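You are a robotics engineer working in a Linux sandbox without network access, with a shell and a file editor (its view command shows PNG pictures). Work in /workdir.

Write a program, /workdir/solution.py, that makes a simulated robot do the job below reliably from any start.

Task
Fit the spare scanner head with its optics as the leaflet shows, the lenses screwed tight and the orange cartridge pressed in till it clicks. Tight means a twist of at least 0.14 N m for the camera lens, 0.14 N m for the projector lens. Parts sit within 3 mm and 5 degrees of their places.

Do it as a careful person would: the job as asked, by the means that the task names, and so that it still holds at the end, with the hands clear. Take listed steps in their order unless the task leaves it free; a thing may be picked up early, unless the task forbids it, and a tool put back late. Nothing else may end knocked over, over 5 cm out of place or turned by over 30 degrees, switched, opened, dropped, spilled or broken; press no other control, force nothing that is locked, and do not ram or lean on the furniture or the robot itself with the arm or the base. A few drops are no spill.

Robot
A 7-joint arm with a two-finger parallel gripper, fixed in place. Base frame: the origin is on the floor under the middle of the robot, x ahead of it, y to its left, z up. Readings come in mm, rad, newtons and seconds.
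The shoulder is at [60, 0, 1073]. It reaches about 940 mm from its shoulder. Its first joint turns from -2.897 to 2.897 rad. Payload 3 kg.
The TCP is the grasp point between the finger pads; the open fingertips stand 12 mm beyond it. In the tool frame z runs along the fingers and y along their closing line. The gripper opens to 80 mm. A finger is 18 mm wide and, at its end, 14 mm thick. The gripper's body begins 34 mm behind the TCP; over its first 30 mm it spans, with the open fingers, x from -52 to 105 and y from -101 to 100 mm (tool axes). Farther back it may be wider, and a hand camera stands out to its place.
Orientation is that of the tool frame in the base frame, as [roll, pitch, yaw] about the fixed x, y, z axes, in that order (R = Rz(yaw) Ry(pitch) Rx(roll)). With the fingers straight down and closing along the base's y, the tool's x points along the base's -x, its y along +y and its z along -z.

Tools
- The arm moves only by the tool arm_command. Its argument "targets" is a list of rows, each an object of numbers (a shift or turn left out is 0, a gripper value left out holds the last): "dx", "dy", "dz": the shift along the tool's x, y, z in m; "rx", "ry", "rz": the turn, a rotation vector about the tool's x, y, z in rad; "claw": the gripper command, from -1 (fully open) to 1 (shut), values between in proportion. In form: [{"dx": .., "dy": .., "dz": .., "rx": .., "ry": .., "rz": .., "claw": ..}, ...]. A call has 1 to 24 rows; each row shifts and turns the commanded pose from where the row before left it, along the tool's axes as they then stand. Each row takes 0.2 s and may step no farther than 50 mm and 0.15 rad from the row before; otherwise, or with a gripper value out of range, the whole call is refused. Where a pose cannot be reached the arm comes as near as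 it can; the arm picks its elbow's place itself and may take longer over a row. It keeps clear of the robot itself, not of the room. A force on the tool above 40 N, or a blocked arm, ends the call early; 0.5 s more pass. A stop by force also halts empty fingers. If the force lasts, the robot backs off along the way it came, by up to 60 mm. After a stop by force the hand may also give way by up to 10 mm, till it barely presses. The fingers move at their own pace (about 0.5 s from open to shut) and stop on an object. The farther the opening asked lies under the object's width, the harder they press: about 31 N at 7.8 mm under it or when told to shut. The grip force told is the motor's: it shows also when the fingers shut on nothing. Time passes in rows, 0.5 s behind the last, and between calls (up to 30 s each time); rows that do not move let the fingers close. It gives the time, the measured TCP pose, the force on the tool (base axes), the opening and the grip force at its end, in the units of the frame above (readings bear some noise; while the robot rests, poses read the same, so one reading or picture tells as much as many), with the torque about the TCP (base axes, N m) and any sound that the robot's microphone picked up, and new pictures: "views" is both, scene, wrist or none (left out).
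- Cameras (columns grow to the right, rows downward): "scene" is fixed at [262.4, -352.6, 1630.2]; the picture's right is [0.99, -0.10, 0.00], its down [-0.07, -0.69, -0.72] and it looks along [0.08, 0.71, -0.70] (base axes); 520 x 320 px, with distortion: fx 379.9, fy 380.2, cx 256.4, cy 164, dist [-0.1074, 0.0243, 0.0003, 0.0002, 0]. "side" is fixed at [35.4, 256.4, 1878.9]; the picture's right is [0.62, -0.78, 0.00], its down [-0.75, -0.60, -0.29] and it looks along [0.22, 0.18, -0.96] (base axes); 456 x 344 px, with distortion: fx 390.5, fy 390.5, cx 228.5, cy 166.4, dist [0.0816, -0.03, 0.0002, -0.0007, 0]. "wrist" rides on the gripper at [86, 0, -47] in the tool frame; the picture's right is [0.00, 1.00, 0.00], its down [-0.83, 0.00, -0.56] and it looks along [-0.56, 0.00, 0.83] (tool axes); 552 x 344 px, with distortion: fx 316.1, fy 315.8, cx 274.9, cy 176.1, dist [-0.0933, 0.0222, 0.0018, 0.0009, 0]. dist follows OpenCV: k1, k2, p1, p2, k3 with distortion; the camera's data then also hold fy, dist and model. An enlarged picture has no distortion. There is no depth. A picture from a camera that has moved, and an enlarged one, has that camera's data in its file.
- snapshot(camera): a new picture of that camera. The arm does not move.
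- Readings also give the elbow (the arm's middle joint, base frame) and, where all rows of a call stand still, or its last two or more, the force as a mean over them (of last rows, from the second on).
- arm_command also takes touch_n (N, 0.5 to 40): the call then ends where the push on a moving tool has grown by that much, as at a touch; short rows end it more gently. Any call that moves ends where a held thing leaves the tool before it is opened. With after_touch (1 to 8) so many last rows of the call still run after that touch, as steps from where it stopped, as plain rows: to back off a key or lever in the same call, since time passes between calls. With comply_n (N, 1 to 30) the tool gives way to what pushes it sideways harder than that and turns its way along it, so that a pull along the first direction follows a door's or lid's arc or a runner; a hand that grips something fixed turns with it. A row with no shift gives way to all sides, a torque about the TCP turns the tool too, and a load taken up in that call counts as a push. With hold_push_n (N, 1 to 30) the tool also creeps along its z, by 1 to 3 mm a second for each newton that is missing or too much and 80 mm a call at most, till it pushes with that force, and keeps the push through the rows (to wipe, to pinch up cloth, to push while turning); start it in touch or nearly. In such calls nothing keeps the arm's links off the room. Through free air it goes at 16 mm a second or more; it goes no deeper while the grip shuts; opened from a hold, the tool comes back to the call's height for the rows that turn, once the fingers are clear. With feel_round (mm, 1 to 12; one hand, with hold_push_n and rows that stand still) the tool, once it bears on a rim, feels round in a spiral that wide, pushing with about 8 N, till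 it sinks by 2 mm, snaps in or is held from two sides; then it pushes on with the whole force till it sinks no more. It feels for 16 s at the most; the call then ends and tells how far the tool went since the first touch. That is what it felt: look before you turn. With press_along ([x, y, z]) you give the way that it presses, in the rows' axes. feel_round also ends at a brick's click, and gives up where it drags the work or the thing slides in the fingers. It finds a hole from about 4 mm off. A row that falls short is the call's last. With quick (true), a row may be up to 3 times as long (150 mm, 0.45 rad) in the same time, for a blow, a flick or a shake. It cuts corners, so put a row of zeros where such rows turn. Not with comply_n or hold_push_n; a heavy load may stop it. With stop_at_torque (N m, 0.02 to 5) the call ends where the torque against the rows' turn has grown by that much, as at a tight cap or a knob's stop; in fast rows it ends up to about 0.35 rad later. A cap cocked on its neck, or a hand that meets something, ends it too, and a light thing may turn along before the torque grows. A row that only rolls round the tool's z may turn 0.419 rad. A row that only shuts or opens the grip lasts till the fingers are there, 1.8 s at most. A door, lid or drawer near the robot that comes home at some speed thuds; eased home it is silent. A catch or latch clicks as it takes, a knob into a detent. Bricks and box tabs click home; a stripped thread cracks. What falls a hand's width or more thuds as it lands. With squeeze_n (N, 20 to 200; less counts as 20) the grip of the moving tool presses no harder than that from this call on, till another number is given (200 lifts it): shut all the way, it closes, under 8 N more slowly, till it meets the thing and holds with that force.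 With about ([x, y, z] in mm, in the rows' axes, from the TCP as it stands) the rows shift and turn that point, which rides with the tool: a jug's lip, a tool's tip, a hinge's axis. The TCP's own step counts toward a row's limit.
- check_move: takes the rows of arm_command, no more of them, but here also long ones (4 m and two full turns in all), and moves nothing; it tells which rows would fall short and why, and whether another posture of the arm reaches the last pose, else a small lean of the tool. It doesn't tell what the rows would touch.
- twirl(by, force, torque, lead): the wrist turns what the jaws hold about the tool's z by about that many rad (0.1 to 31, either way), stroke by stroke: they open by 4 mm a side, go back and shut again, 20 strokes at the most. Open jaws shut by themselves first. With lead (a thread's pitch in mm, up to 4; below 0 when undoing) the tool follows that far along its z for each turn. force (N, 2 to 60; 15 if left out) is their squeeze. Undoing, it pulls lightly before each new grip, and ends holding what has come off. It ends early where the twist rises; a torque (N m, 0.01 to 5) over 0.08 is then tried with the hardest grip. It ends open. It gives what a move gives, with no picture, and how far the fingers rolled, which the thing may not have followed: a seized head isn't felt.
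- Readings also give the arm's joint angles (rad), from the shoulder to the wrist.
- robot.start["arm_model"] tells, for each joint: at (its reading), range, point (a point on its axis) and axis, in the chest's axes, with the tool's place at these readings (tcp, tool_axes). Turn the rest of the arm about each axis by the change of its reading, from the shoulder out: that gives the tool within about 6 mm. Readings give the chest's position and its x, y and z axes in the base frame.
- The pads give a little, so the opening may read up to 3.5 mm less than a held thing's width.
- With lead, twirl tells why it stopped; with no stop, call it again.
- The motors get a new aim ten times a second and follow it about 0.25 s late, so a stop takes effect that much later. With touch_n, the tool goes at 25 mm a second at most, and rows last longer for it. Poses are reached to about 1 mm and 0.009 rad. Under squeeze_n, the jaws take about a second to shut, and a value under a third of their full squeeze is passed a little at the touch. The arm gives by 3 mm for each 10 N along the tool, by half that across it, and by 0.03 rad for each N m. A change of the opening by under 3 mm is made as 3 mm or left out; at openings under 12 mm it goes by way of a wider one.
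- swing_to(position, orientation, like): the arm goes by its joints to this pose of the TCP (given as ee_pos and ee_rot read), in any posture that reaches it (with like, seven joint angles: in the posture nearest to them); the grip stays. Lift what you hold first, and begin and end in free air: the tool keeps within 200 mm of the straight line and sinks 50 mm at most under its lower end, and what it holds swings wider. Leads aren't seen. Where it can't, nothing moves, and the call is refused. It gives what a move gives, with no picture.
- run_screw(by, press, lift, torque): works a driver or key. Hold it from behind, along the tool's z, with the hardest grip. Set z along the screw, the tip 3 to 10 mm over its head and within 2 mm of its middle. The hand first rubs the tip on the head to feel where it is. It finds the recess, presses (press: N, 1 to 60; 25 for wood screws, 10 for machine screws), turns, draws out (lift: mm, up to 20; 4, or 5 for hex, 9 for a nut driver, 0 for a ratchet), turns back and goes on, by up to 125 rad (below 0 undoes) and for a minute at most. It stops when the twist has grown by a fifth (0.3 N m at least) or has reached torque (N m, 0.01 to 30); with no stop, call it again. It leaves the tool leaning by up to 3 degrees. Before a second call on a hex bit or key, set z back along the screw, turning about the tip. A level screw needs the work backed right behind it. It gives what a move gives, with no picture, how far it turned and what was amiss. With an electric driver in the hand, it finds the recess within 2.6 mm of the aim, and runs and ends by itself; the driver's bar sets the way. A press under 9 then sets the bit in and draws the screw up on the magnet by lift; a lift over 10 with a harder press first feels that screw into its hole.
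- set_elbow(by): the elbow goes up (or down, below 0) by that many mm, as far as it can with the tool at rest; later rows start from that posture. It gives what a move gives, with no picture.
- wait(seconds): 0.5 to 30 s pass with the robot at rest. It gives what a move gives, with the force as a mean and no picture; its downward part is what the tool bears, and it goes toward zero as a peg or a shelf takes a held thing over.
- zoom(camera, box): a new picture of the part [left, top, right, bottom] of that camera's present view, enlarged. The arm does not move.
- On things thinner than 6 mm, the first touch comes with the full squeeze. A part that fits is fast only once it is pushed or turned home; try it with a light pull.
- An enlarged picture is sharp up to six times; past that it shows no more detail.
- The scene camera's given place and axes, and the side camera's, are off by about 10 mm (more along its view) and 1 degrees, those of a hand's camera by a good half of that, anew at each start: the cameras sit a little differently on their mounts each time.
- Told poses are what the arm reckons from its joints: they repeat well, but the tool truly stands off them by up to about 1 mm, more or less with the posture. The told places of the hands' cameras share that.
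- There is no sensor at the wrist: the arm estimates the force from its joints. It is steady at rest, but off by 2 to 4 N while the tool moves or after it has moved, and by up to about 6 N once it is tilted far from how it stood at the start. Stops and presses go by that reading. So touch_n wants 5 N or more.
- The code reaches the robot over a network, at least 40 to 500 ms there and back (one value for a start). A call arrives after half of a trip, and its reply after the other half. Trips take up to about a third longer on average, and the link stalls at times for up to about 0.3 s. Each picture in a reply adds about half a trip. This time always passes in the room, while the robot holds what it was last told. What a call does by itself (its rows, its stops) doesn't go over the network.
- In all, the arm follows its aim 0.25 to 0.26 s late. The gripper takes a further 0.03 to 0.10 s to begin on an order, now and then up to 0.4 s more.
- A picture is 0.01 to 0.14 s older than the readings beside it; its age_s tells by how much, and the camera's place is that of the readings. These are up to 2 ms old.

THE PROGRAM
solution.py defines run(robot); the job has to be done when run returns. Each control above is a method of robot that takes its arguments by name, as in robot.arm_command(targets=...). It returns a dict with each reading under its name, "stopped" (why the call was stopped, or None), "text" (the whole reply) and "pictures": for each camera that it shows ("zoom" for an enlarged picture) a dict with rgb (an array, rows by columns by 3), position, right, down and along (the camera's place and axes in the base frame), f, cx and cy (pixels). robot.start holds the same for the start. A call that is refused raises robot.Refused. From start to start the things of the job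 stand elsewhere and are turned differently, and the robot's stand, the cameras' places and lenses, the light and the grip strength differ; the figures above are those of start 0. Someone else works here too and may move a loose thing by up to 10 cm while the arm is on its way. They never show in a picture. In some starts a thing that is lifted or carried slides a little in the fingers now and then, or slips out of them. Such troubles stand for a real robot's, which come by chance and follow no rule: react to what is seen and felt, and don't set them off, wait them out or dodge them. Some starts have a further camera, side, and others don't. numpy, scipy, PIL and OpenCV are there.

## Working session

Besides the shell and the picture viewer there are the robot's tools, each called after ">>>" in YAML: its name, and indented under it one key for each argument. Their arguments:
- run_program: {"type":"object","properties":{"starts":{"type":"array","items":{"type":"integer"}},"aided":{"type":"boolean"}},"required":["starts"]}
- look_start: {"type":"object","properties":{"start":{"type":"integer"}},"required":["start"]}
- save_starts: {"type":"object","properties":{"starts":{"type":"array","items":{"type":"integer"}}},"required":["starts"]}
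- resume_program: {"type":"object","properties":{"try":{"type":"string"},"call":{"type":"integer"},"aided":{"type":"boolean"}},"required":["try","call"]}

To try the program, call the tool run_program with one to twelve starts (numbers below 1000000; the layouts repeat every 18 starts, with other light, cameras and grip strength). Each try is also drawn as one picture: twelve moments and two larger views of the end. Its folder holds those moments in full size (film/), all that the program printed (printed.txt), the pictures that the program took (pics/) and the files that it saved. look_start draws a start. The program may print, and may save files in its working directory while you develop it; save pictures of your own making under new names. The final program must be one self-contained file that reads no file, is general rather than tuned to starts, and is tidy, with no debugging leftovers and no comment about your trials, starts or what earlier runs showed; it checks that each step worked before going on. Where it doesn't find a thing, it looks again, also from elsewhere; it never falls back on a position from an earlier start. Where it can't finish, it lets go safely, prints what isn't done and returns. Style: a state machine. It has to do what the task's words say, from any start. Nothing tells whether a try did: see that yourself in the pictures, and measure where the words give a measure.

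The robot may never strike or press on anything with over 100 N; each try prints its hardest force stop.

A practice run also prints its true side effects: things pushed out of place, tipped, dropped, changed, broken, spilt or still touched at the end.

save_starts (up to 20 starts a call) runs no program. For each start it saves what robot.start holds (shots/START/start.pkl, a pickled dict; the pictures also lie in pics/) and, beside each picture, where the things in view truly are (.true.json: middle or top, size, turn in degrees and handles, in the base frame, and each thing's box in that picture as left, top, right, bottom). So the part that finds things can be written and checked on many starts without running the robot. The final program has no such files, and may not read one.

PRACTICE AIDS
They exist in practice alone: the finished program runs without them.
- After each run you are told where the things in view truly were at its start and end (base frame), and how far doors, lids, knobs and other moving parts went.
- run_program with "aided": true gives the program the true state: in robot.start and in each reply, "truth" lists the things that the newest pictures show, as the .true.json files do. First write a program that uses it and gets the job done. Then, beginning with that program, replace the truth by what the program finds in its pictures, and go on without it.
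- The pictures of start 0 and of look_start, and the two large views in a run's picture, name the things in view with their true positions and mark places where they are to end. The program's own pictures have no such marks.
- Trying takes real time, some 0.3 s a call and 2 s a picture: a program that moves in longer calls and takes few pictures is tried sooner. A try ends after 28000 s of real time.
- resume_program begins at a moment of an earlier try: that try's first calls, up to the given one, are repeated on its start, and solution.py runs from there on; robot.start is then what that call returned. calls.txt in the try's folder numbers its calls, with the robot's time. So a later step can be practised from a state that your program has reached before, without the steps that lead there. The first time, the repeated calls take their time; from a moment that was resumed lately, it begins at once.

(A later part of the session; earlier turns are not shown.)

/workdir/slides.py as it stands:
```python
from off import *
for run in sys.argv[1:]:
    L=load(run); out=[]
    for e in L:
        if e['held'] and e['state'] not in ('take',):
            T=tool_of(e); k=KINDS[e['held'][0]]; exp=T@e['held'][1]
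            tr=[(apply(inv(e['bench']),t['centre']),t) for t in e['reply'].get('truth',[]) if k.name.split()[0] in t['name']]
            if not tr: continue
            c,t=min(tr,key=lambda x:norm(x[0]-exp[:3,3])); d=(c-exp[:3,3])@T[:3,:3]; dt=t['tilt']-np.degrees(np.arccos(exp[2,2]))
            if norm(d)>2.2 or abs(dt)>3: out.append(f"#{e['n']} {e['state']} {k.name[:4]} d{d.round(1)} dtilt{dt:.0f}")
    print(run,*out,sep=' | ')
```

```bash
cd /workdir && grep -n "bring: \|held thing left" -B8 -A3 runs/016_start23/trace.txt | cut -c1-230 | head -30;  grep -n "does not go in" -B24 -A28 runs/016_start23/trace.txt | cut -c1-260 | head -70
```

```text
125-  #79 t119 n10 [22.2 289.1 21.4 | -0.956 -0.002 -0.001] F[0.7, -1.3, 0.8] Tz-0.07 w41.2 q7 1.39 {'touch_n': 8}  
126-  #80 t120 n1 [22.2 289.1 21.7 | -0.956 -0.002 -0.001] F[0.6, -1.2, 0.8] Tz-0.09 w23.9 q7 1.39   
127-  #81 t121 n2 [22.1 288.6 61.4 | -0.958 0.000 -0.001] F[-1.0, -0.9, -0.8] Tz-0.09 w23.9 q7 1.38   
128-   held [-0.53  0.   12.71] [-0. -0. -1.]
129-== bring step 2 cpu 24
130-  #82 check every row is in reach
131-  #83 t123 n1 [22.5 289.0 101.0 | -0.956 -0.002 -0.002] F[-2.4, -1.3, -1.8] Tz-0.22 w23.9 q7 1.38   
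132-  #84 t124 n3 [-110.5 289.4 101.0 | -0.958 0.002 0.001] F[-0.5, -1.2, -0.4] Tz-0.24 w23.9 q7 1.47   
133:  #85 t126 n8 [-110.9 19.1 100.4 | -0.231 0.003 -0.002] F[-0.7, -0.9, -0.2] Tz-0.17 w0.0 q7 0.30  row 7: the held thing left the tool; the commanded pose is now t 
134:   !! Setback('the arm was stopped: stopped in row 7: the held thing left the tool; the commanded pose is now the measured one')
135-== recover step 2 cpu 24
136-  #86 t127 n1 [-110.9 19.8 100.3 | -0.231 0.003 0.001] F[-0.5, -0.7, 0.0] Tz-0.21 w40.6 q7 0.30   
137-  #87 t129 n3 [-111.4 19.2 159.9 | -0.231 0.003 0.001] F[-0.7, -3.1, -0.3] Tz-0.16 w40.6 q7 0.26   
405-   target camera lens [-103.77  458.83   25.  ] [0. 0. 1.] fit [-103.77  458.83   43.5     0.      0.      0.  ] 38 16
406-== take step 5 cpu 62
407-  #278 t434 n10 [-103.5 459.0 43.4 | 0.001 0.003 -0.001] F[-1.0, -1.6, -0.5] Tz-0.28 w54.2 q7 0.83 {'touch_n': 8}  
408-  #279 t436 n1 [-104.1 458.1 43.2 | 0.001 0.003 -0.001] F[-1.6, -1.3, -1.1] Tz-0.23 w37.2 q7 0.83   
409-  #280 t438 n2 [-103.8 458.2 84.8 | 0.001 0.000 -0.002] F[-0.9, -1.1, -1.9] Tz-0.17 w37.2 q7 0.82   
410-   held [-0.33  0.   18.21] [-0.  0. -1.]
411-== bring step 5 cpu 62
412-  #281 check every row is in reach
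413-  #282 t439 n1 [-104.1 458.4 122.8 | 0.001 0.000 -0.002] F[-0.6, -2.1, -1.1] Tz-0.22 w37.2 q7 0.81   
414-  #283 t440 n1 [-110.5 458.8 122.6 | 0.001 0.000 -0.002] F[1.6, -1.3, -2.4] Tz-0.2 w37.2 q7 0.82   
415-  #284 t443 n12 [-111.7 -65.8 122.2 | 1.196 -0.002 0.007] F[-2.2, -0.8, -1.8] Tz-0.26 w37.2 q7 -1.19   
416-  #285 t444 n3 [0.3 -65.0 122.7 | 1.196 0.000 0.003] F[-1.5, -2.9, -1.1] Tz-0.16 w36.9 q7 -1.15   
417-  #286 t445 n1 [-0.4 -65.1 122.5 | 1.196 0.000 0.003] F[-1.3, -2.5, -1.5] Tz-0.16 w36.9 q7 -1.15 {'views': 'wrist'}  
418-      truth camera lens [ -0.6 -64.5  97.5] 1 in tool [-0.47  0.42 25.01]
419-   goal [ -0.12 -65.31 101.21   1.2    0.     0.  ]
420-== insert step 5 cpu 63
421-  #287 t447 n7 [-0.2 -65.8 108.3 | 1.204 -0.002 0.002] F[0.2, -1.0, 0.1] Tz-0.09 w36.9 q7 -1.15 {'touch_n': 8} row 6: the force on the tool changed by as much as was asked; th 
422-  #288 t459 n3 [-0.1 -65.7 108.1 | 1.225 0.007 0.001] F[-1.5, -4.7, 2.1] Tz-0.17 w36.9 q7 -1.16 {'hold_push_n': 12, 'feel_round': 3} row 3: it sank and bears again, or is held from two sides; the c ['the tool went since the first touch: [0.0, 0.1, -0.2]']
423-  #289 t460 n3 [-0.2 -65.8 108.1 | 1.211 0.007 0.001] F[-0.8, -2.5, 1.7] Tz-0.15 w36.9 q7 -1.15 {'touch_n': 8} row 3: the force on the tool changed by as much as was asked; th 
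424-  #290 t478 n3 [-0.2 -65.8 107.9 | 1.151 0.002 -0.002] F[-3.5, -5.8, 5.1] Tz-0.14 w36.9 q7 -1.10 {'hold_push_n': 12, 'feel_round': 3}  ['the tool went since the first touch: [0.0, 0.0, -0.2]']
425-  #291 t479 n3 [-0.2 -65.8 107.9 | 1.176 0.002 0.001] F[-1.5, -4.3, 0.3] Tz-0.13 w36.9 q7 -1.12 {'touch_n': 8} row 3: the force on the tool changed by as much as was asked; th 
426-  #292 t496 n3 [-0.1 -65.8 107.8 | 1.251 0.000 -0.002] F[-5.6, -6.8, 9.4] Tz-0.13 w36.9 q7 -1.19 {'hold_push_n': 12, 'feel_round': 3}  ['the tool went since the first touch: [0.1, 0.0, -0.1]']
427-  #293 t497 n3 [-0.2 -65.8 107.8 | 1.232 0.000 -0.001] F[-0.2, -2.4, 2.6] Tz-0.1 w36.9 q7 -1.17 {'touch_n': 8} row 3: the force on the tool changed by as much as was asked; th 
428-  #294 t503 n3 [-0.2 -65.8 107.8 | 1.204 0.002 -0.000] F[-0.9, -1.3, 1.3] Tz-0.09 w36.9 q7 -1.15 {'hold_push_n': 12, 'feel_round': 3} row 3: it sank and bears again, or is held from two sides; the c ['the tool went since the first touch: [0.0, 0.0, 0.0]']
429:   !! Setback('the camera lens does not go in')
430-== recover step 5 cpu 63
431-  #295 t504 n3 [-0.2 -66.1 167.5 | 1.206 0.002 -0.003] F[-0.7, 0.4, -2.9] Tz-0.33 w36.9 q7 -1.18   
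432-== set_down step 5 cpu 63
433-  #296 check every row is in reach
434-  #297 t507 n5 [-59.9 -239.6 167.8 | 1.274 -0.003 0.004] F[-0.4, -0.8, -2.5] Tz-0.32 w36.6 q7 -1.54   
435-  #298 t508 n3 [-59.2 -240.1 72.8 | 1.281 -0.001 0.004] F[-0.5, -0.9, -2.1] Tz-0.11 w36.6 q7 -1.50   
436-  #299 t509 n1 [-59.5 -239.7 72.7 | 1.283 -0.001 0.002] F[-0.8, -1.0, -2.9] Tz-0.11 w36.6 q7 -1.50 {'views': 'wrist'}  
437-      truth camera lens [ -59.3 -239.1   41.5] 1 in tool [-0.6   0.07 31.21]
438-  #300 t511 n9 [-59.7 -240.6 55.7 | 1.283 -0.001 0.002] F[0.1, -2.6, 1.8] Tz-0.14 w36.6 q7 -1.50 {'touch_n': 8} row 6: the force on the tool changed by as much as was asked; th 
439-  #301 t513 n5 [-59.8 -240.8 55.5 | 1.283 -0.001 0.002] F[-1.1, -3.9, 1.4] Tz-0.14 w36.6 q7 -1.50 {'touch_n': 13} row 4: the force on the tool changed by as much as was asked; th 
440-   !! Setback('the camera lens did not come down on the table')
441-== recover step 5 cpu 63
442-  #302 t514 n3 [-60.0 -240.1 115.2 | 1.283 -0.003 0.002] F[-0.6, -2.2, -1.5] Tz-0.19 w36.6 q7 -1.52   
443-== set_down step 5 cpu 63
444-  #303 check every row is in reach
445-  #304 t516 n2 [-89.5 -278.9 115.7 | 1.278 0.002 -0.011] F[0.1, -2.1, -0.9] Tz-0.12 w36.6 q7 -1.59   
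446-  #305 t517 n1 [-90.6 -279.9 73.4 | 1.277 -0.002 0.001] F[-2.1, -0.4, -0.6] Tz-0.31 w36.6 q7 -1.58   
447-  #306 t518 n1 [-90.4 -279.9 73.5 | 1.277 -0.002 0.001] F[-2.0, -0.3, -0.5] Tz-0.31 w36.6 q7 -1.58 {'views': 'wrist'}  
448-      truth camera lens [ -90.4 -278.7   42.5] 0 in tool [-1.06  0.31 31.01]
449-  #307 t520 n9 [-90.6 -279.4 55.4 | 1.277 -0.002 0.001] F[-1.1, -1.6, 0.4] Tz-0.25 w36.6 q7 -1.57 {'touch_n': 8} row 7: the force on the tool changed by as much as was asked; th 
450-  #308 t521 n5 [-90.5 -279.8 55.4 | 1.277 0.007 -0.004] F[-0.8, -2.3, -0.4] Tz-0.29 w36.6 q7 -1.56 {'touch_n': 13} row 4: the force on the tool changed by as much as was asked; th 
451-   !! Setback('the camera lens did not come down on the table')
452-== recover step 5 cpu 63
453-  #309 t522 n3 [-90.6 -279.3 115.0 | 1.277 0.005 -0.006] F[-0.9, 0.5, -1.4] Tz-0.23 w36.6 q7 -1.59   
454-== set_down step 5 cpu 63
455-  #310 check every row is in reach
456-  #311 t524 n2 [-150.2 -280.1 114.7 | 1.288 0.000 0.004] F[1.6, 0.7, -1.7] Tz-0.18 w36.6 q7 -1.65   
457-  #312 t525 n1 [-150.3 -280.3 72.6 | 1.281 -0.000 -0.001] F[-0.6, -1.1, -1.0] Tz-0.2 w36.6 q7 -1.61   
```

```bash
cd /workdir && python3 slides.py $(ls runs | grep '^01[456]') 2>&1 | cut -c1-400
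```

```text
014_start0
014_start3
014_start4 | #339 bring hood d[1.1 1.1 1.6] dtilt-0 | #390 set_down cart d[ 2.4 -0.9  0.3] dtilt-1 | #412 set_down cart d[ 2.9 -1.2  0. ] dtilt-1 | #434 set_down cart d[ 3.  -1.7 -0.2] dtilt1 | #466 set_down cart d[ 2.6 -1.2 -0.6] dtilt-0 | #488 set_down cart d[ 3.6 -1.5 -0.4] dtilt1 | #510 set_down cart d[ 3.4 -1.2 -0.3] dtilt-0 | #532 set_down cart d[ 2.8 -1.4 -0.8] dtilt1 | #554 set_down cart d
014_start7
015_start1 | #444 set_down cart d[-3.2  0.4  3.4] dtilt-0
015_start10 | #86 bring filt d[-0.4 -1.2  1.3] dtilt8 | #310 bring hood d[ 0.5 -0.5 -1.3] dtilt4
015_start11
015_start14 | #110 bring filt d[1.1 0.2 1. ] dtilt179 | #433 set_down cart d[ 0.7 -0.5 -1.5] dtilt8
015_start15 | #412 set_down cart d[ 1.  -0.8 -1.4] dtilt8 | #429 set_down cart d[-3.1 -0.7  3.1] dtilt-0
015_start16 | #382 set_down cart d[ 0.9 -6.2 -0.2] dtilt2 | #442 set_down cart d[-2.4  0.8  3. ] dtilt-0
015_start17 | #431 set_down cart d[ 2.3 -1.  -1.5] dtilt-0 | #448 set_down cart d[-2.  -0.9  2. ] dtilt-0
015_start2 | #477 set_down cart d[ 2.2 -0.9 -3. ] dtilt1
015_start5
015_start6 | #389 set_down hood d[-2.   1.3  1.4] dtilt5 | #424 set_down cart d[ 1.5  0.1 -2.2] dtilt-0
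016_start20 | #442 set_down cart d[ 2.3 -1.1 -1.3] dtilt1
016_start23 | #120 set_down filt d[ 8.4  0.2 -6.8] dtilt-0 | #286 bring came d[-0.1  0.4  6.8] dtilt1 | #299 set_down came d[-0.2  0.1 13. ] dtilt1 | #306 set_down came d[-0.7  0.3 12.8] dtilt-0 | #313 set_down came d[ 0.  -0.2 12.5] dtilt-0 | #320 set_down came d[-0.6 -0.3 12.3] dtilt-0 | #327 set_down came d[ 0.   0.3 12.5] dtilt-0 | #334 set_down came d[-0.1  0.5 12.3] dtilt1 | #340 set_down ca
016_start26
016_start27
016_start29
016_start30
016_start31
016_start32
016_start34 | #397 set_down cart d[ 1.7 -6.8  0.2] dtilt2
016_start36 | #137 bring came d[-0.5  0.7  5.5] dtilt1
016_start39
016_start40 | #237 bring came d[-0.6 -0.5  4.9] dtilt-0 | #250 set_down came d[-0.4 -0.4  5.4] dtilt1
```

```bash
cd /workdir && echo ==32; grep -n "not on its mount" -B40 -A3 runs/016_start32/trace.txt | cut -c1-200 | tail -46; echo ==40;  grep -n "does not go in" -B14 -A22 runs/016_start40/trace.txt | cut -c1-260
```

```text
==32
282-  #191 t307 n1 [-0.3 25.0 122.8 | 1.200 0.002 0.002] F[-0.9, -0.5, -0.9] Tz-0.17 w37.4 q7 -1.14 {'views': 'wrist'}  
283-      truth projector lens [ -0.2  24.6 106.4] 0 in tool [ 0.28 -0.23 16.35]
284-   goal [ -0.01  24.97 101.15   1.2    0.     0.  ]
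285-== insert step 4 cpu 28
286-  #192 t309 n7 [-0.3 25.9 101.6 | 1.202 -0.000 -0.002] F[-0.3, 0.3, -1.5] Tz0.01 w37.4 q7 -1.14 {'touch_n': 8} row 7: the force on the tool changed by as much as was asked; th 
287-  #193 t311 n1 [-0.3 24.6 101.9 | 1.202 -0.000 -0.002] F[-1.0, -0.4, 0.6] Tz-0.11 w48.3 q7 -1.14   
288-== screw step 4 cpu 28
289-  #194 t312 n1 [-0.3 24.6 101.8 | 1.202 -0.000 -0.002] F[-0.8, -0.4, 0.7] Tz-0.11 w48.3 q7 -1.14   
290-  #195 t313 n1 [-0.3 24.6 101.8 | 1.202 -0.000 -0.002] F[-1.1, -0.3, 0.6] Tz-0.11 w48.3 q7 -1.14   
291-  #196 t314 n1 [-0.8 24.6 101.7 | 1.193 0.002 -0.003] F[-2.8, -3.7, 1.7] Tz-0.12 w37.4 q7 -1.13   
292-  #197 t316 n6 [-0.8 26.1 101.2 | -1.205 -0.000 -0.000] F[-5.0, -1.6, 1.1] Tz-0.1 w37.4 q7 1.02 {'stop_at_torque': 0.45}  
293-  #198 t318 n1 [-0.8 26.1 101.3 | -1.205 0.000 -0.002] F[-0.8, -1.0, 1.2] Tz-0.12 w48.3 q7 1.02   
294-  #199 t320 n7 [0.2 25.1 101.4 | 1.202 0.005 0.006] F[-1.3, -0.9, -0.6] Tz-0.23 w48.3 q7 -1.13   
295-  #200 t321 n1 [0.2 24.9 101.6 | 1.193 0.003 0.004] F[-1.1, -0.8, -0.6] Tz-0.3 w48.3 q7 -1.12   
296-  #201 t323 n1 [-0.3 25.3 101.9 | 1.200 -0.004 -0.004] F[-4.4, -2.6, 1.8] Tz-0.09 w37.1 q7 -1.14   
297-  #202 t325 n6 [-0.3 25.9 101.4 | -1.199 -0.000 -0.004] F[-7.1, -2.0, 1.4] Tz-0.01 w37.1 q7 1.02 {'stop_at_torque': 0.45}  
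298-  #203 t326 n1 [-0.3 25.9 101.5 | -1.197 0.000 -0.004] F[-1.6, -0.4, 0.0] Tz0.02 w48.0 q7 1.02   
299-  #204 t328 n6 [0.3 23.9 101.4 | 1.200 0.004 0.002] F[-1.5, -0.2, 0.9] Tz-0.17 w48.0 q7 -1.13   
300-  #205 t330 n1 [0.4 24.2 100.1 | 1.197 -0.005 0.006] F[-1.3, -0.2, 1.0] Tz-0.15 w48.0 q7 -1.13   
301-  #206 t331 n1 [-0.5 25.4 102.0 | 1.200 -0.005 0.002] F[-7.0, -1.5, 3.7] Tz-0.22 w37.1 q7 -1.13   
302-  #207 t333 n6 [-0.5 25.5 101.5 | -1.201 -0.001 -0.001] F[-5.9, -2.2, 2.1] Tz-0.13 w37.1 q7 1.02 {'stop_at_torque': 0.45}  
303-  #208 t335 n1 [-0.6 25.6 101.5 | -1.201 -0.001 0.002] F[-1.1, -1.2, -1.1] Tz-0.1 w48.0 q7 1.03   
304-  #209 t337 n7 [0.2 24.4 100.7 | 1.207 -0.005 0.004] F[-1.8, 0.7, 0.7] Tz-0.26 w48.0 q7 -1.14   
305-  #210 t338 n1 [0.4 24.4 99.4 | 1.196 0.001 -0.002] F[-2.9, -0.1, 0.4] Tz-0.17 w48.0 q7 -1.13   
306-  #211 t340 n1 [0.2 26.1 101.4 | 1.194 -0.002 0.001] F[-4.4, 1.2, 1.2] Tz-0.18 w37.1 q7 -1.12   
307-  #212 t342 n6 [0.2 26.0 100.9 | -1.206 -0.002 0.002] F[-6.8, 0.4, 2.3] Tz-0.12 w37.1 q7 1.03 {'stop_at_torque': 0.45}  
308-  #213 t344 n1 [0.2 26.0 100.9 | -1.211 -0.004 0.001] F[-1.1, -0.4, -0.3] Tz-0.1 w48.0 q7 1.04   
309-  #214 t346 n7 [0.3 24.2 100.5 | 1.211 0.002 0.004] F[-1.0, 0.7, 0.1] Tz-0.07 w48.0 q7 -1.13   
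310-  #215 t347 n1 [0.3 24.2 99.4 | 1.202 0.002 0.004] F[-0.7, 0.0, 0.0] Tz-0.03 w48.0 q7 -1.13   
311-  #216 t349 n1 [0.2 25.2 101.0 | 1.195 0.000 0.001] F[-6.3, -2.7, 4.7] Tz-0.24 w37.1 q7 -1.12   
312-  #217 t351 n6 [-0.1 26.8 100.5 | -1.199 0.000 0.002] F[-7.1, 0.3, 3.5] Tz-0.19 w37.1 q7 1.02 {'stop_at_torque': 0.45}  
313-  #218 t352 n1 [-0.2 26.8 100.5 | -1.199 0.000 0.002] F[-1.7, -0.1, 0.1] Tz-0.16 w48.0 q7 1.02   
314-  #219 t354 n6 [0.1 23.9 99.4 | 1.204 -0.002 0.001] F[-1.8, 0.0, -0.3] Tz-0.12 w48.0 q7 -1.13   
315-  #220 t355 n1 [0.3 23.8 99.6 | 1.197 -0.002 0.001] F[-1.8, 0.3, -0.4] Tz-0.16 w48.0 q7 -1.13   
316-  #221 t357 n1 [-0.8 24.4 100.5 | 1.199 -0.002 -0.002] F[-5.6, -1.8, 4.2] Tz-0.04 w37.4 q7 -1.13   
317-  #222 t359 n6 [-0.5 27.6 100.2 | -1.199 0.002 -0.002] F[-8.5, 0.4, 3.2] Tz-0.21 w37.4 q7 1.02 {'stop_at_torque': 0.45}  
318-  #223 t361 n1 [-0.5 27.7 100.2 | -1.197 0.002 -0.002] F[-0.2, -1.4, 0.5] Tz-0.2 w48.6 q7 1.02   
319-  #224 t363 n6 [0.2 23.7 98.6 | 1.199 0.005 -0.002] F[-1.6, -0.5, -0.1] Tz-0.17 w48.6 q7 -1.13   
320-  #225 t364 n1 [0.4 23.6 98.1 | 1.195 0.004 -0.004] F[-1.3, -0.3, -0.6] Tz-0.14 w48.6 q7 -1.12   
321-  #226 t366 n1 [-0.5 24.6 98.1 | 1.197 -0.002 -0.009] F[-5.9, -1.7, -0.1] Tz0.01 w44.5 q7 -1.13   
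322:   !! Setback('the projector lens is not on its mount')
323-== recover step 4 cpu 28
324-  #227 t367 n1 [-0.5 24.7 98.2 | 1.197 -0.002 -0.009] F[-1.5, -1.1, 0.0] Tz0.03 w54.4 q7 -1.13   
325-  #228 t369 n3 [-0.3 23.7 158.3 | 1.197 0.002 -0.002] F[-1.6, 0.0, -0.9] Tz-0.18 w54.4 q7 -1.14   
==40
330-  #235 t342 n9 [-108.7 -64.3 122.8 | 1.200 0.002 -0.002] F[-2.6, -0.1, -1.2] Tz-0.07 w37.0 q7 -1.09   
331-  #236 t344 n3 [0.8 -64.0 123.2 | 1.200 0.002 -0.002] F[-2.7, 2.3, -1.9] Tz-0.15 w36.7 q7 -0.95   
332-  #237 t345 n1 [0.8 -64.0 123.3 | 1.200 0.002 -0.002] F[-2.7, 2.3, -1.9] Tz-0.16 w36.7 q7 -0.95 {'views': 'wrist'}  
333-      truth camera lens [  1.3 -64.1  99.6] 0 in tool [-0.17 -0.54 23.68]
334-   goal [  0.15 -64.63 101.78   1.2    0.     0.  ]
335-== insert step 5 cpu 34
336-  #238 t347 n7 [0.1 -64.5 106.9 | 1.200 0.003 -0.002] F[-2.5, 1.3, 0.6] Tz-0.13 w36.7 q7 -0.92 {'touch_n': 8} row 6: the force on the tool changed by as much as was asked; th 
337-  #239 t352 n3 [0.0 -64.4 106.9 | 1.200 0.002 0.001] F[-1.1, 2.6, 0.4] Tz-0.13 w36.7 q7 -0.92 {'hold_push_n': 12, 'feel_round': 3} row 3: it sank and bears again, or is held from two sides; the c ['the tool went since the first touch: [0.0, 0.0, 0.0]']
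338-  #240 t353 n3 [0.0 -64.4 106.9 | 1.200 0.002 0.001] F[-2.3, 1.4, 0.3] Tz-0.17 w36.7 q7 -0.92 {'touch_n': 8} row 3: the force on the tool changed by as much as was asked; th 
339-  #241 t359 n3 [0.1 -64.5 106.9 | 1.200 0.002 -0.002] F[-3.6, 0.2, 1.1] Tz-0.11 w36.7 q7 -0.92 {'hold_push_n': 12, 'feel_round': 3} row 3: it sank and bears again, or is held from two sides; the c ['the tool went since the first touch: [0.0, 0.0, 0.0]']
340-  #242 t360 n3 [0.1 -64.5 106.9 | 1.200 0.002 0.001] F[-3.1, 0.7, 0.1] Tz-0.13 w36.7 q7 -0.92 {'touch_n': 8} row 3: the force on the tool changed by as much as was asked; th 
341-  #243 t365 n3 [0.0 -64.4 106.9 | 1.202 0.002 0.001] F[-2.8, 1.7, 0.4] Tz-0.15 w36.7 q7 -0.92 {'hold_push_n': 12, 'feel_round': 3} row 3: it sank and bears again, or is held from two sides; the c ['the tool went since the first touch: [0.0, 0.0, 0.0]']
342-  #244 t366 n3 [0.0 -64.4 106.9 | 1.202 0.002 0.001] F[-2.9, 1.4, 0.2] Tz-0.13 w36.7 q7 -0.92 {'touch_n': 8} row 2: the force on the tool changed by as much as was asked; th 
343-  #245 t371 n3 [0.0 -64.4 106.9 | 1.202 0.002 -0.002] F[-2.3, 2.2, 0.4] Tz-0.08 w36.7 q7 -0.92 {'hold_push_n': 12, 'feel_round': 3} row 3: it sank and bears again, or is held from two sides; the c ['the tool went since the first touch: [0.0, 0.0, 0.0]']
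344:   !! Setback('the camera lens does not go in')
345-== recover step 5 cpu 34
346-  #246 t373 n3 [0.2 -64.7 167.1 | 1.202 0.000 0.001] F[-1.7, 0.1, -1.6] Tz-0.05 w36.7 q7 -1.02   
347-== set_down step 5 cpu 34
348-  #247 check every row is in reach
349-  #248 t375 n5 [-150.5 -200.0 166.4 | 1.277 -0.002 0.001] F[-2.5, 1.9, -1.4] Tz-0.01 w36.7 q7 -1.64   
350-  #249 t377 n3 [-149.5 -200.4 73.6 | 1.278 0.000 0.002] F[-2.7, 0.6, 1.4] Tz-0.07 w36.7 q7 -1.41   
351-  #250 t378 n1 [-149.6 -200.6 73.8 | 1.277 0.000 0.001] F[-2.4, 0.6, 1.2] Tz-0.08 w36.7 q7 -1.41 {'views': 'wrist'}  
352-      truth camera lens [-149.2 -200.7   49.6] 1 in tool [-0.01 -0.42 24.18]
353-  #251 t380 n9 [-149.6 -200.0 48.8 | 1.277 -0.000 -0.002] F[-3.5, 0.3, 1.4] Tz0.11 w36.7 q7 -1.31 {'touch_n': 8} row 8: the force on the tool changed by as much as was asked; th 
354-  #252 t381 n3 [-149.6 -200.0 48.7 | 1.277 0.000 0.001] F[-3.8, 0.5, 2.5] Tz0.06 w36.7 q7 -1.31 {'touch_n': 13} row 2: the force on the tool changed by as much as was asked; th 
355-  #253 t382 n1 [-149.6 -200.0 48.7 | 1.278 -0.000 0.001] F[-3.6, 0.4, 2.9] Tz0.05 w53.8 q7 -1.31   
356-  #254 t383 n2 [-150.3 -199.7 98.4 | 1.278 -0.002 0.004] F[-2.3, 1.9, 0.5] Tz-0.16 w53.8 q7 -1.52   
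357-== choose step 5 cpu 35
358-  #255 check every row is in reach
359-  #256 t386 n1 [-150.0 -199.9 138.9 | 1.278 -0.002 0.006] F[-1.9, 1.0, -0.4] Tz-0.03 w53.8 q7 -1.63   
360-  #257 t388 n10 [-150.3 -200.7 138.7 | -0.001 -0.002 0.006] F[-3.4, 0.7, 1.2] Tz-0.03 w53.8 q7 -0.37   
361-== sight step 5 cpu 37
362-  #258 t389 n1 [-150.2 -200.6 138.7 | 0.002 -0.002 0.006] F[-3.3, 0.7, 1.2] Tz-0.04 w53.8 q7 -0.37 {'views': 'wrist'}  
363-      truth camera lens [-149.2 -200.7   24.6] 0 
364-   track True 0.75 [ 0.16 -0.01  0.  ]
365-  #259 t393 n2 [-150.1 -200.7 79.9 | 0.004 0.002 -0.004] F[-3.7, 0.2, 0.5] Tz-0.04 w53.8 q7 -0.12   
366-  #260 t394 n1 [-149.7 -200.2 79.7 | 0.004 -0.000 -0.004] F[-3.9, 0.7, 0.8] Tz-0.04 w53.8 q7 -0.12 {'views': 'wrist'}  
```

```bash
cd /workdir && echo ==29; grep -n "did not close" -B32 -A22 runs/016_start29/trace.txt | cut -c1-230 | head -70; echo ==34;  grep -n "blocked" -B26 -A12 runs/016_start34/trace.txt | cut -c1-260 | head -70
```

```text
==29
338-  #235 t337 n1 [-0.1 24.5 99.1 | -1.206 0.002 0.001] F[-2.6, 1.1, -1.9] Tz0.13 w48.4 q7 1.19   
339-  #236 t339 n7 [0.2 25.1 99.8 | 1.206 0.004 0.004] F[-1.6, 0.1, 0.1] Tz-0.07 w48.4 q7 -0.97   
340-  #237 t340 n1 [0.2 24.8 98.5 | 1.197 0.002 0.004] F[-1.5, -0.4, -0.1] Tz0.06 w48.4 q7 -0.97   
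341-  #238 t342 n1 [-0.1 25.2 98.8 | 1.197 -0.000 -0.005] F[-1.1, 0.2, 0.1] Tz0.06 w37.4 q7 -0.97   
342-  #239 t343 n4 [0.1 24.8 98.6 | -0.218 0.002 -0.006] F[0.3, 1.1, 1.8] Tz0.1 w37.4 q7 0.30 {'stop_at_torque': 0.45}  
343-  #240 t344 n1 [0.0 24.7 98.6 | -0.217 0.001 -0.006] F[0.2, 1.4, 1.9] Tz0.13 w48.4 q7 0.30   
344-  #241 t345 n4 [0.2 24.9 98.5 | 1.207 0.002 -0.002] F[-1.1, 1.3, 1.0] Tz0.15 w48.4 q7 -0.97   
345-  #242 t346 n1 [0.2 24.9 98.5 | 1.197 -0.000 -0.002] F[-0.1, 1.2, 0.3] Tz0.1 w48.4 q7 -0.97   
346-  #243 t347 n1 [-0.2 25.1 98.5 | 1.197 -0.000 -0.002] F[-0.3, 1.2, 1.0] Tz0.02 w37.1 q7 -0.96   
347-  #244 t350 n23 [-0.1 24.9 98.5 | 0.608 0.000 -0.003] F[-0.9, 0.6, 1.8] Tz0.01 w37.1 q7 -0.43 {'stop_at_torque': 0.4} row 7: the torque grew by the amount asked; the commanded pose i 
348-  #245 t352 n6 [0.4 25.3 98.5 | 0.531 0.000 -0.002] F[-0.9, 0.8, 0.9] Tz1.13 w37.1 q7 -0.36   
349-  #246 t353 n1 [0.1 25.1 98.3 | 0.495 -0.000 -0.002] F[-3.2, 0.5, 0.3] Tz0.04 w48.0 q7 -0.33   
350-== next_step step 4 cpu 35
351-  #247 t354 n3 [-0.3 25.0 158.5 | 0.495 -0.000 -0.002] F[0.5, 0.5, -0.8] Tz0.0 w48.0 q7 -0.34   
352-== choose step 5 cpu 35
353-  #248 check every row is in reach
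354-  #249 t357 n1 [-20.6 25.2 158.3 | 0.495 0.000 0.000] F[-1.2, 1.4, 0.6] Tz0.02 w53.8 q7 -0.33   
355-  #250 t361 n15 [-18.7 323.5 158.7 | 2.317 0.921 -0.001] F[2.1, -1.8, 2.7] Tz0.15 w53.8 q7 -0.94   
356-  #251 t362 n3 [77.6 323.4 158.0 | 2.317 0.916 -0.004] F[1.9, -2.7, 3.4] Tz0.15 w53.8 q7 -1.14   
357-  #252 t363 n2 [78.2 323.8 100.4 | 2.312 0.920 0.004] F[0.1, -0.9, 4.4] Tz0.12 w53.8 q7 -1.09   
358-== sight step 5 cpu 37
359-  #253 t364 n1 [78.2 323.4 100.1 | 2.316 0.918 0.002] F[-1.2, -1.0, 4.3] Tz0.1 w53.8 q7 -1.09 {'views': 'wrist'}  
360-      truth camera lens [134.1 261.8  25. ] 0 
361-   track True 0.72 [-0.47 -0.29  0.  ]
362-  #254 t366 n2 [109.2 288.6 64.0 | 2.324 0.918 -0.004] F[0.2, -1.1, 2.9] Tz0.07 w53.8 q7 -1.12   
363-  #255 t367 n1 [108.9 288.3 63.4 | 2.324 0.918 -0.004] F[0.7, -1.5, 2.3] Tz0.16 w53.8 q7 -1.12 {'views': 'wrist'}  
364-      truth camera lens [134.1 261.8  25. ] 0 
365-   track True 0.63 [-0.38  0.62  0.  ]
366-   target camera lens [133.33 262.51  25.  ] [0. 0. 1.] shift [127.88 268.37  41.93   2.32   0.92   0.  ] 38 16
367-== take step 5 cpu 38
368-  #256 t370 n9 [127.4 268.8 41.5 | 2.324 0.918 -0.004] F[1.8, 0.0, 2.1] Tz0.03 w53.8 q7 -1.15 {'touch_n': 8}  
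369-  #257 t371 n1 [127.3 268.7 41.4 | 2.321 0.925 0.004] F[0.7, -0.8, 3.3] Tz0.12 w0.0 q7 -1.14   
370:   !! Setback('the fingers did not close on the camera lens')
371-== recover step 5 cpu 38
372-  #258 t372 n1 [127.3 268.7 41.3 | 2.321 0.925 0.004] F[0.7, -0.7, 3.4] Tz0.12 w54.2 q7 -1.14   
373-  #259 t374 n3 [94.6 302.7 77.1 | 2.321 0.927 0.004] F[1.1, -1.8, 4.2] Tz0.17 w54.2 q7 -1.09   
374-== survey step 5 cpu 38
375-  #260 check every row is in reach
376-  #261 t376 n5 [95.1 302.5 269.8 | 2.322 0.923 0.002] F[0.0, -0.4, 1.9] Tz-0.02 w54.2 q7 -1.29   
377-  #262 t380 n18 [-105.5 -300.0 270.0 | -0.001 0.152 -0.004] F[-2.2, 0.9, 0.5] Tz0.17 w54.2 q7 -0.43   
378-  #263 t381 n1 [-105.8 -300.0 270.1 | 0.001 0.152 -0.002] F[-2.1, 0.9, 1.9] Tz0.11 w54.2 q7 -0.43 {'views': 'wrist'}  
379-      truth camera lens [155.3 247.6  25. ] 0 
380-  #264 check every row is in reach
381-  #265 t386 n7 [-104.2 -0.9 269.7 | -0.002 0.152 0.002] F[-1.8, 0.1, 0.5] Tz0.02 w54.2 q7 0.10   
382-  #266 t387 n1 [-104.6 0.6 269.6 | -0.002 0.152 0.002] F[-1.2, 0.6, 0.0] Tz0.05 w54.2 q7 0.10   
383-  #267 t388 n1 [-104.6 0.5 269.6 | -0.002 0.152 0.002] F[-1.3, 0.7, 0.0] Tz0.05 w54.2 q7 0.10 {'views': 'wrist'}  
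384-      truth camera lens [155.3 247.6  25. ] 0 
385-  #268 check every row is in reach
386-  #269 t391 n1 [-104.6 0.5 269.6 | -0.002 0.152 0.002] F[-1.1, 0.6, 0.0] Tz0.05 w54.2 q7 0.10   
387-  #270 t393 n7 [-104.5 301.2 270.0 | -0.004 0.152 0.006] F[-0.9, 0.2, -0.7] Tz0.23 w54.2 q7 0.61   
388-  #271 t394 n1 [-105.1 300.5 270.3 | -0.002 0.152 0.002] F[-0.9, 1.0, -0.8] Tz0.18 w54.2 q7 0.61 {'views': 'wrist'}  
389-      truth camera lens [155.3 247.6  25. ] 0 
390-   loose [('came', 155, 248), ('cart', 27, -340), ('hood', 26, -223), ('guar', -132, -71), ('hood', -43, -354), ('hood', 115, -301)]
391-== choose step 5 cpu 43
392-   !! Setback('the camera lens cannot be reached')
==34
614-  #415 t601 n7 [-105.8 300.5 271.4 | -0.003 0.152 0.002] F[-0.3, -0.7, 0.2] Tz-0.05 w39.6 q7 0.45   
615-  #416 t602 n1 [-105.2 298.9 270.7 | -0.003 0.152 -0.002] F[0.0, -0.3, 1.0] Tz-0.02 w39.6 q7 0.44   
616-  #417 t603 n1 [-105.2 298.9 270.7 | -0.003 0.152 -0.002] F[0.1, -0.2, 0.8] Tz-0.02 w39.6 q7 0.44 {'views': 'wrist'}  
617-      truth drying cartridge [  -0.8 -262.8   11. ] 86 
618-   loose [('cart', -1, -263)]
619-== choose step 10 cpu 46
620-  #418 check every row is in reach
621-  #419 t607 n14 [9.0 -311.9 270.0 | 1.744 -0.382 0.000] F[0.1, -1.0, 0.3] Tz0.11 w39.6 q7 -2.72   
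622-  #420 t609 n4 [9.5 -311.5 105.4 | 1.737 -0.380 0.004] F[-0.3, -0.4, 1.4] Tz0.18 w39.6 q7 -2.83   
623-== sight step 10 cpu 46
624-  #421 t610 n1 [9.5 -311.2 105.5 | 1.737 -0.379 0.004] F[-0.5, -0.5, 1.2] Tz0.13 w39.6 q7 -2.83 {'views': 'wrist'}  
625-      truth drying cartridge [  -0.8 -262.8   11. ] 86 
626-   track True 1.0 [-0.35  0.52  0.  ]
627-  #422 t611 n2 [4.5 -289.8 51.1 | 1.753 -0.379 0.004] F[-0.4, 0.4, 0.2] Tz-0.28 w39.6 q7 -2.87   
628-  #423 t612 n1 [5.0 -289.0 50.7 | 1.753 -0.379 0.004] F[-0.7, 0.4, 0.0] Tz-0.31 w39.6 q7 -2.87 {'views': 'wrist'}  
629-      truth drying cartridge [  -0.8 -262.8   11. ] 86 
630-   track True 1.0 [-0.01  0.27  0.  ]
631-   target cartridge [  -1.   -262.24   11.  ] [ 0.17 -0.98  0.08] stand [   1.37 -275.99   16.98    1.74   -0.38   -0.  ] 24 16
632-== take step 10 cpu 46
633-  #424 t615 n10 [1.6 -276.2 16.6 | 1.746 -0.381 0.004] F[-0.2, -2.3, 1.7] Tz0.28 w39.6 q7 -2.89 {'touch_n': 8}  
634-  #425 t616 n1 [1.6 -276.2 16.8 | 1.746 -0.381 0.004] F[-0.3, -2.1, 1.9] Tz0.27 w22.8 q7 -2.89   
635-  #426 t618 n3 [3.5 -285.5 60.3 | 1.741 -0.381 -0.007] F[-0.5, -0.2, 0.2] Tz0.16 w22.8 q7 -2.85   
636-   held [-10.98  -0.    10.67] [ 0.9  -0.   -0.44]
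637-== set_down step 10 cpu 46
638-  #427 check every row is in reach
639-  #428 t619 n1 [3.0 -285.4 64.4 | 1.741 -0.381 -0.007] F[-0.2, 0.1, -0.5] Tz0.15 w22.8 q7 -2.85   
640:  #429 t622 n12 [-44.9 -343.3 67.2 | 1.130 0.718 0.013] F[0.4, -0.5, -1.3] Tz-0.16 w22.8 q7 -1.96  row 11: the arm was blocked (forearm on something outside); the  
641:   !! Setback('the arm was stopped: stopped in row 11: the arm was blocked (forearm on something outside); the commanded pose is now the measured one')
642-== recover step 10 cpu 46
643-  #430 t623 n3 [-44.2 -343.5 126.3 | 1.132 0.714 0.011] F[1.9, -0.2, -1.1] Tz-0.12 w22.8 q7 -2.00   
644-== set_down step 10 cpu 46
645-  #431 check every row is in reach
646-  #432 t624 n3 [-60.4 -400.2 126.2 | 0.962 1.035 -0.004] F[2.1, -0.1, -1.4] Tz-0.13 w22.8 q7 -1.71   
647:  #433 t626 n2 [-60.0 -400.5 72.6 | 0.959 1.042 -0.004] F[1.6, -0.8, -1.0] Tz-0.29 w22.8 q7 -1.54  row 2: the arm was blocked (forearm on something outside); the c 
648:   !! Setback('the arm was stopped: stopped in row 2: the arm was blocked (forearm on something outside); the commanded pose is now the measured one')
649-== recover step 10 cpu 47
650-  #434 t627 n3 [-60.2 -400.1 132.4 | 0.961 1.042 -0.005] F[2.2, -1.5, -1.3] Tz-0.33 w22.8 q7 -1.59   
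651-== set_down step 10 cpu 47
652-  #435 check every row is in reach
653-  #436 t628 n2 [-119.6 -399.0 132.1 | 0.962 1.042 -0.005] F[2.7, -0.5, -1.2] Tz-0.11 w22.8 q7 -1.65   
654-  #437 t630 n2 [-119.7 -400.5 64.0 | 0.943 1.042 0.015] F[2.1, -0.4, -1.2] Tz-0.14 w22.8 q7 -1.56   
655-  #438 t630 n1 [-119.5 -400.4 64.1 | 0.945 1.042 0.015] F[2.3, -0.4, -1.3] Tz-0.15 w22.8 q7 -1.56 {'views': 'wrist'}  
656-      truth drying cartridge [-121.9 -403.4   50. ] 4 in tool [-10.26   0.34  10.45]
657:  #439 t632 n9 [-123.0 -403.6 73.0 | 0.933 1.040 0.027] F[2.8, -0.1, -2.5] Tz-0.31 w22.8 q7 -1.57 {'touch_n': 8} row 4: the arm was blocked (forearm on something outside); the c 
658:  #440 t634 n11 [-121.6 -403.9 58.3 | 0.929 1.035 0.025] F[2.0, 0.3, -1.1] Tz-0.04 w22.8 q7 -1.55 {'touch_n': 13} row 7: the arm was blocked (forearm on something outside); the c 
659-   !! Setback('the cartridge did not come down on the table')
660-== recover step 10 cpu 47
661-  #441 t636 n3 [-121.5 -403.5 117.8 | 0.933 1.037 0.025] F[3.2, -1.0, -2.1] Tz-0.28 w22.8 q7 -1.60   
662-== set_down step 10 cpu 47
663-  #442 check every row is in reach
664-  #443 t637 n1 [-119.2 -359.3 117.8 | 0.959 1.044 0.004] F[0.4, -0.9, 0.2] Tz-0.22 w22.8 q7 -1.59   
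665-  #444 t638 n2 [-120.1 -360.1 64.2 | 0.959 1.044 0.004] F[1.4, -1.0, 0.6] Tz-0.1 w22.8 q7 -1.52   
666-  #445 t639 n1 [-120.3 -359.9 64.4 | 0.959 1.044 0.004] F[1.4, -0.9, 0.7] Tz-0.1 w22.8 q7 -1.52 {'views': 'wrist'}  
667-      truth drying cartridge [-122.6 -363.1   50. ] 4 in tool [-10.51   0.12  10.64]
668:  #446 t641 n9 [-125.1 -360.1 69.6 | 0.954 1.042 0.009] F[1.5, 0.0, -0.3] Tz-0.19 w22.8 q7 -1.52 {'touch_n': 8} row 4: the arm was blocked (forearm on something outside); the c 
669:  #447 t644 n10 [-128.6 -360.9 67.4 | 0.936 1.040 0.026] F[2.6, 0.1, -1.0] Tz-0.24 w22.8 q7 -1.51 {'touch_n': 13} row 6: the arm was blocked (forearm on something outside); the c 
670-   !! Setback('the cartridge did not come down on the table')
671-== recover step 10 cpu 47
672-  #448 t645 n3 [-128.9 -361.1 126.9 | 0.936 1.040 0.026] F[1.0, 0.4, -1.9] Tz-0.18 w22.8 q7 -1.57   
673-== set_down step 10 cpu 47
674-  #449 check every row is in reach
675-  #450 t646 n1 [-120.0 -320.1 126.8 | 0.950 1.039 0.009] F[1.5, -0.5, -1.5] Tz-0.21 w22.8 q7 -1.55   
676-  #451 t647 n2 [-119.5 -319.8 64.7 | 0.970 1.042 -0.008] F[2.1, -1.4, 0.3] Tz-0.44 w22.8 q7 -1.47   
677-  #452 t648 n1 [-119.6 -319.6 64.9 | 0.969 1.040 -0.007] F[2.4, -0.6, -0.1] Tz-0.37 w22.8 q7 -1.48 {'views': 'wrist'}  
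678-      truth drying cartridge [-121.8 -322.7   51. ] 4 in tool [-10.08  -0.03  10.35]
679:  #453 t651 n9 [-123.8 -319.5 64.0 | 0.957 1.037 0.009] F[2.0, -0.8, -2.0] Tz-0.24 w22.8 q7 -1.48 {'touch_n': 8} row 6: the arm was blocked (forearm on something outside); the c 
680:  #454 t653 n9 [-127.5 -320.1 60.8 | 0.955 1.037 0.009] F[2.3, -1.9, -1.9] Tz-0.21 w22.8 q7 -1.48 {'touch_n': 13} row 6: the arm was blocked (forearm on something outside); the c 
681-   !! Setback('the cartridge did not come down on the table')
682-== recover step 10 cpu 47
683-  #455 t655 n3 [-127.3 -319.6 120.5 | 0.955 1.037 0.009] F[2.8, -0.6, -1.6] Tz-0.5 w22.8 q7 -1.53   
```

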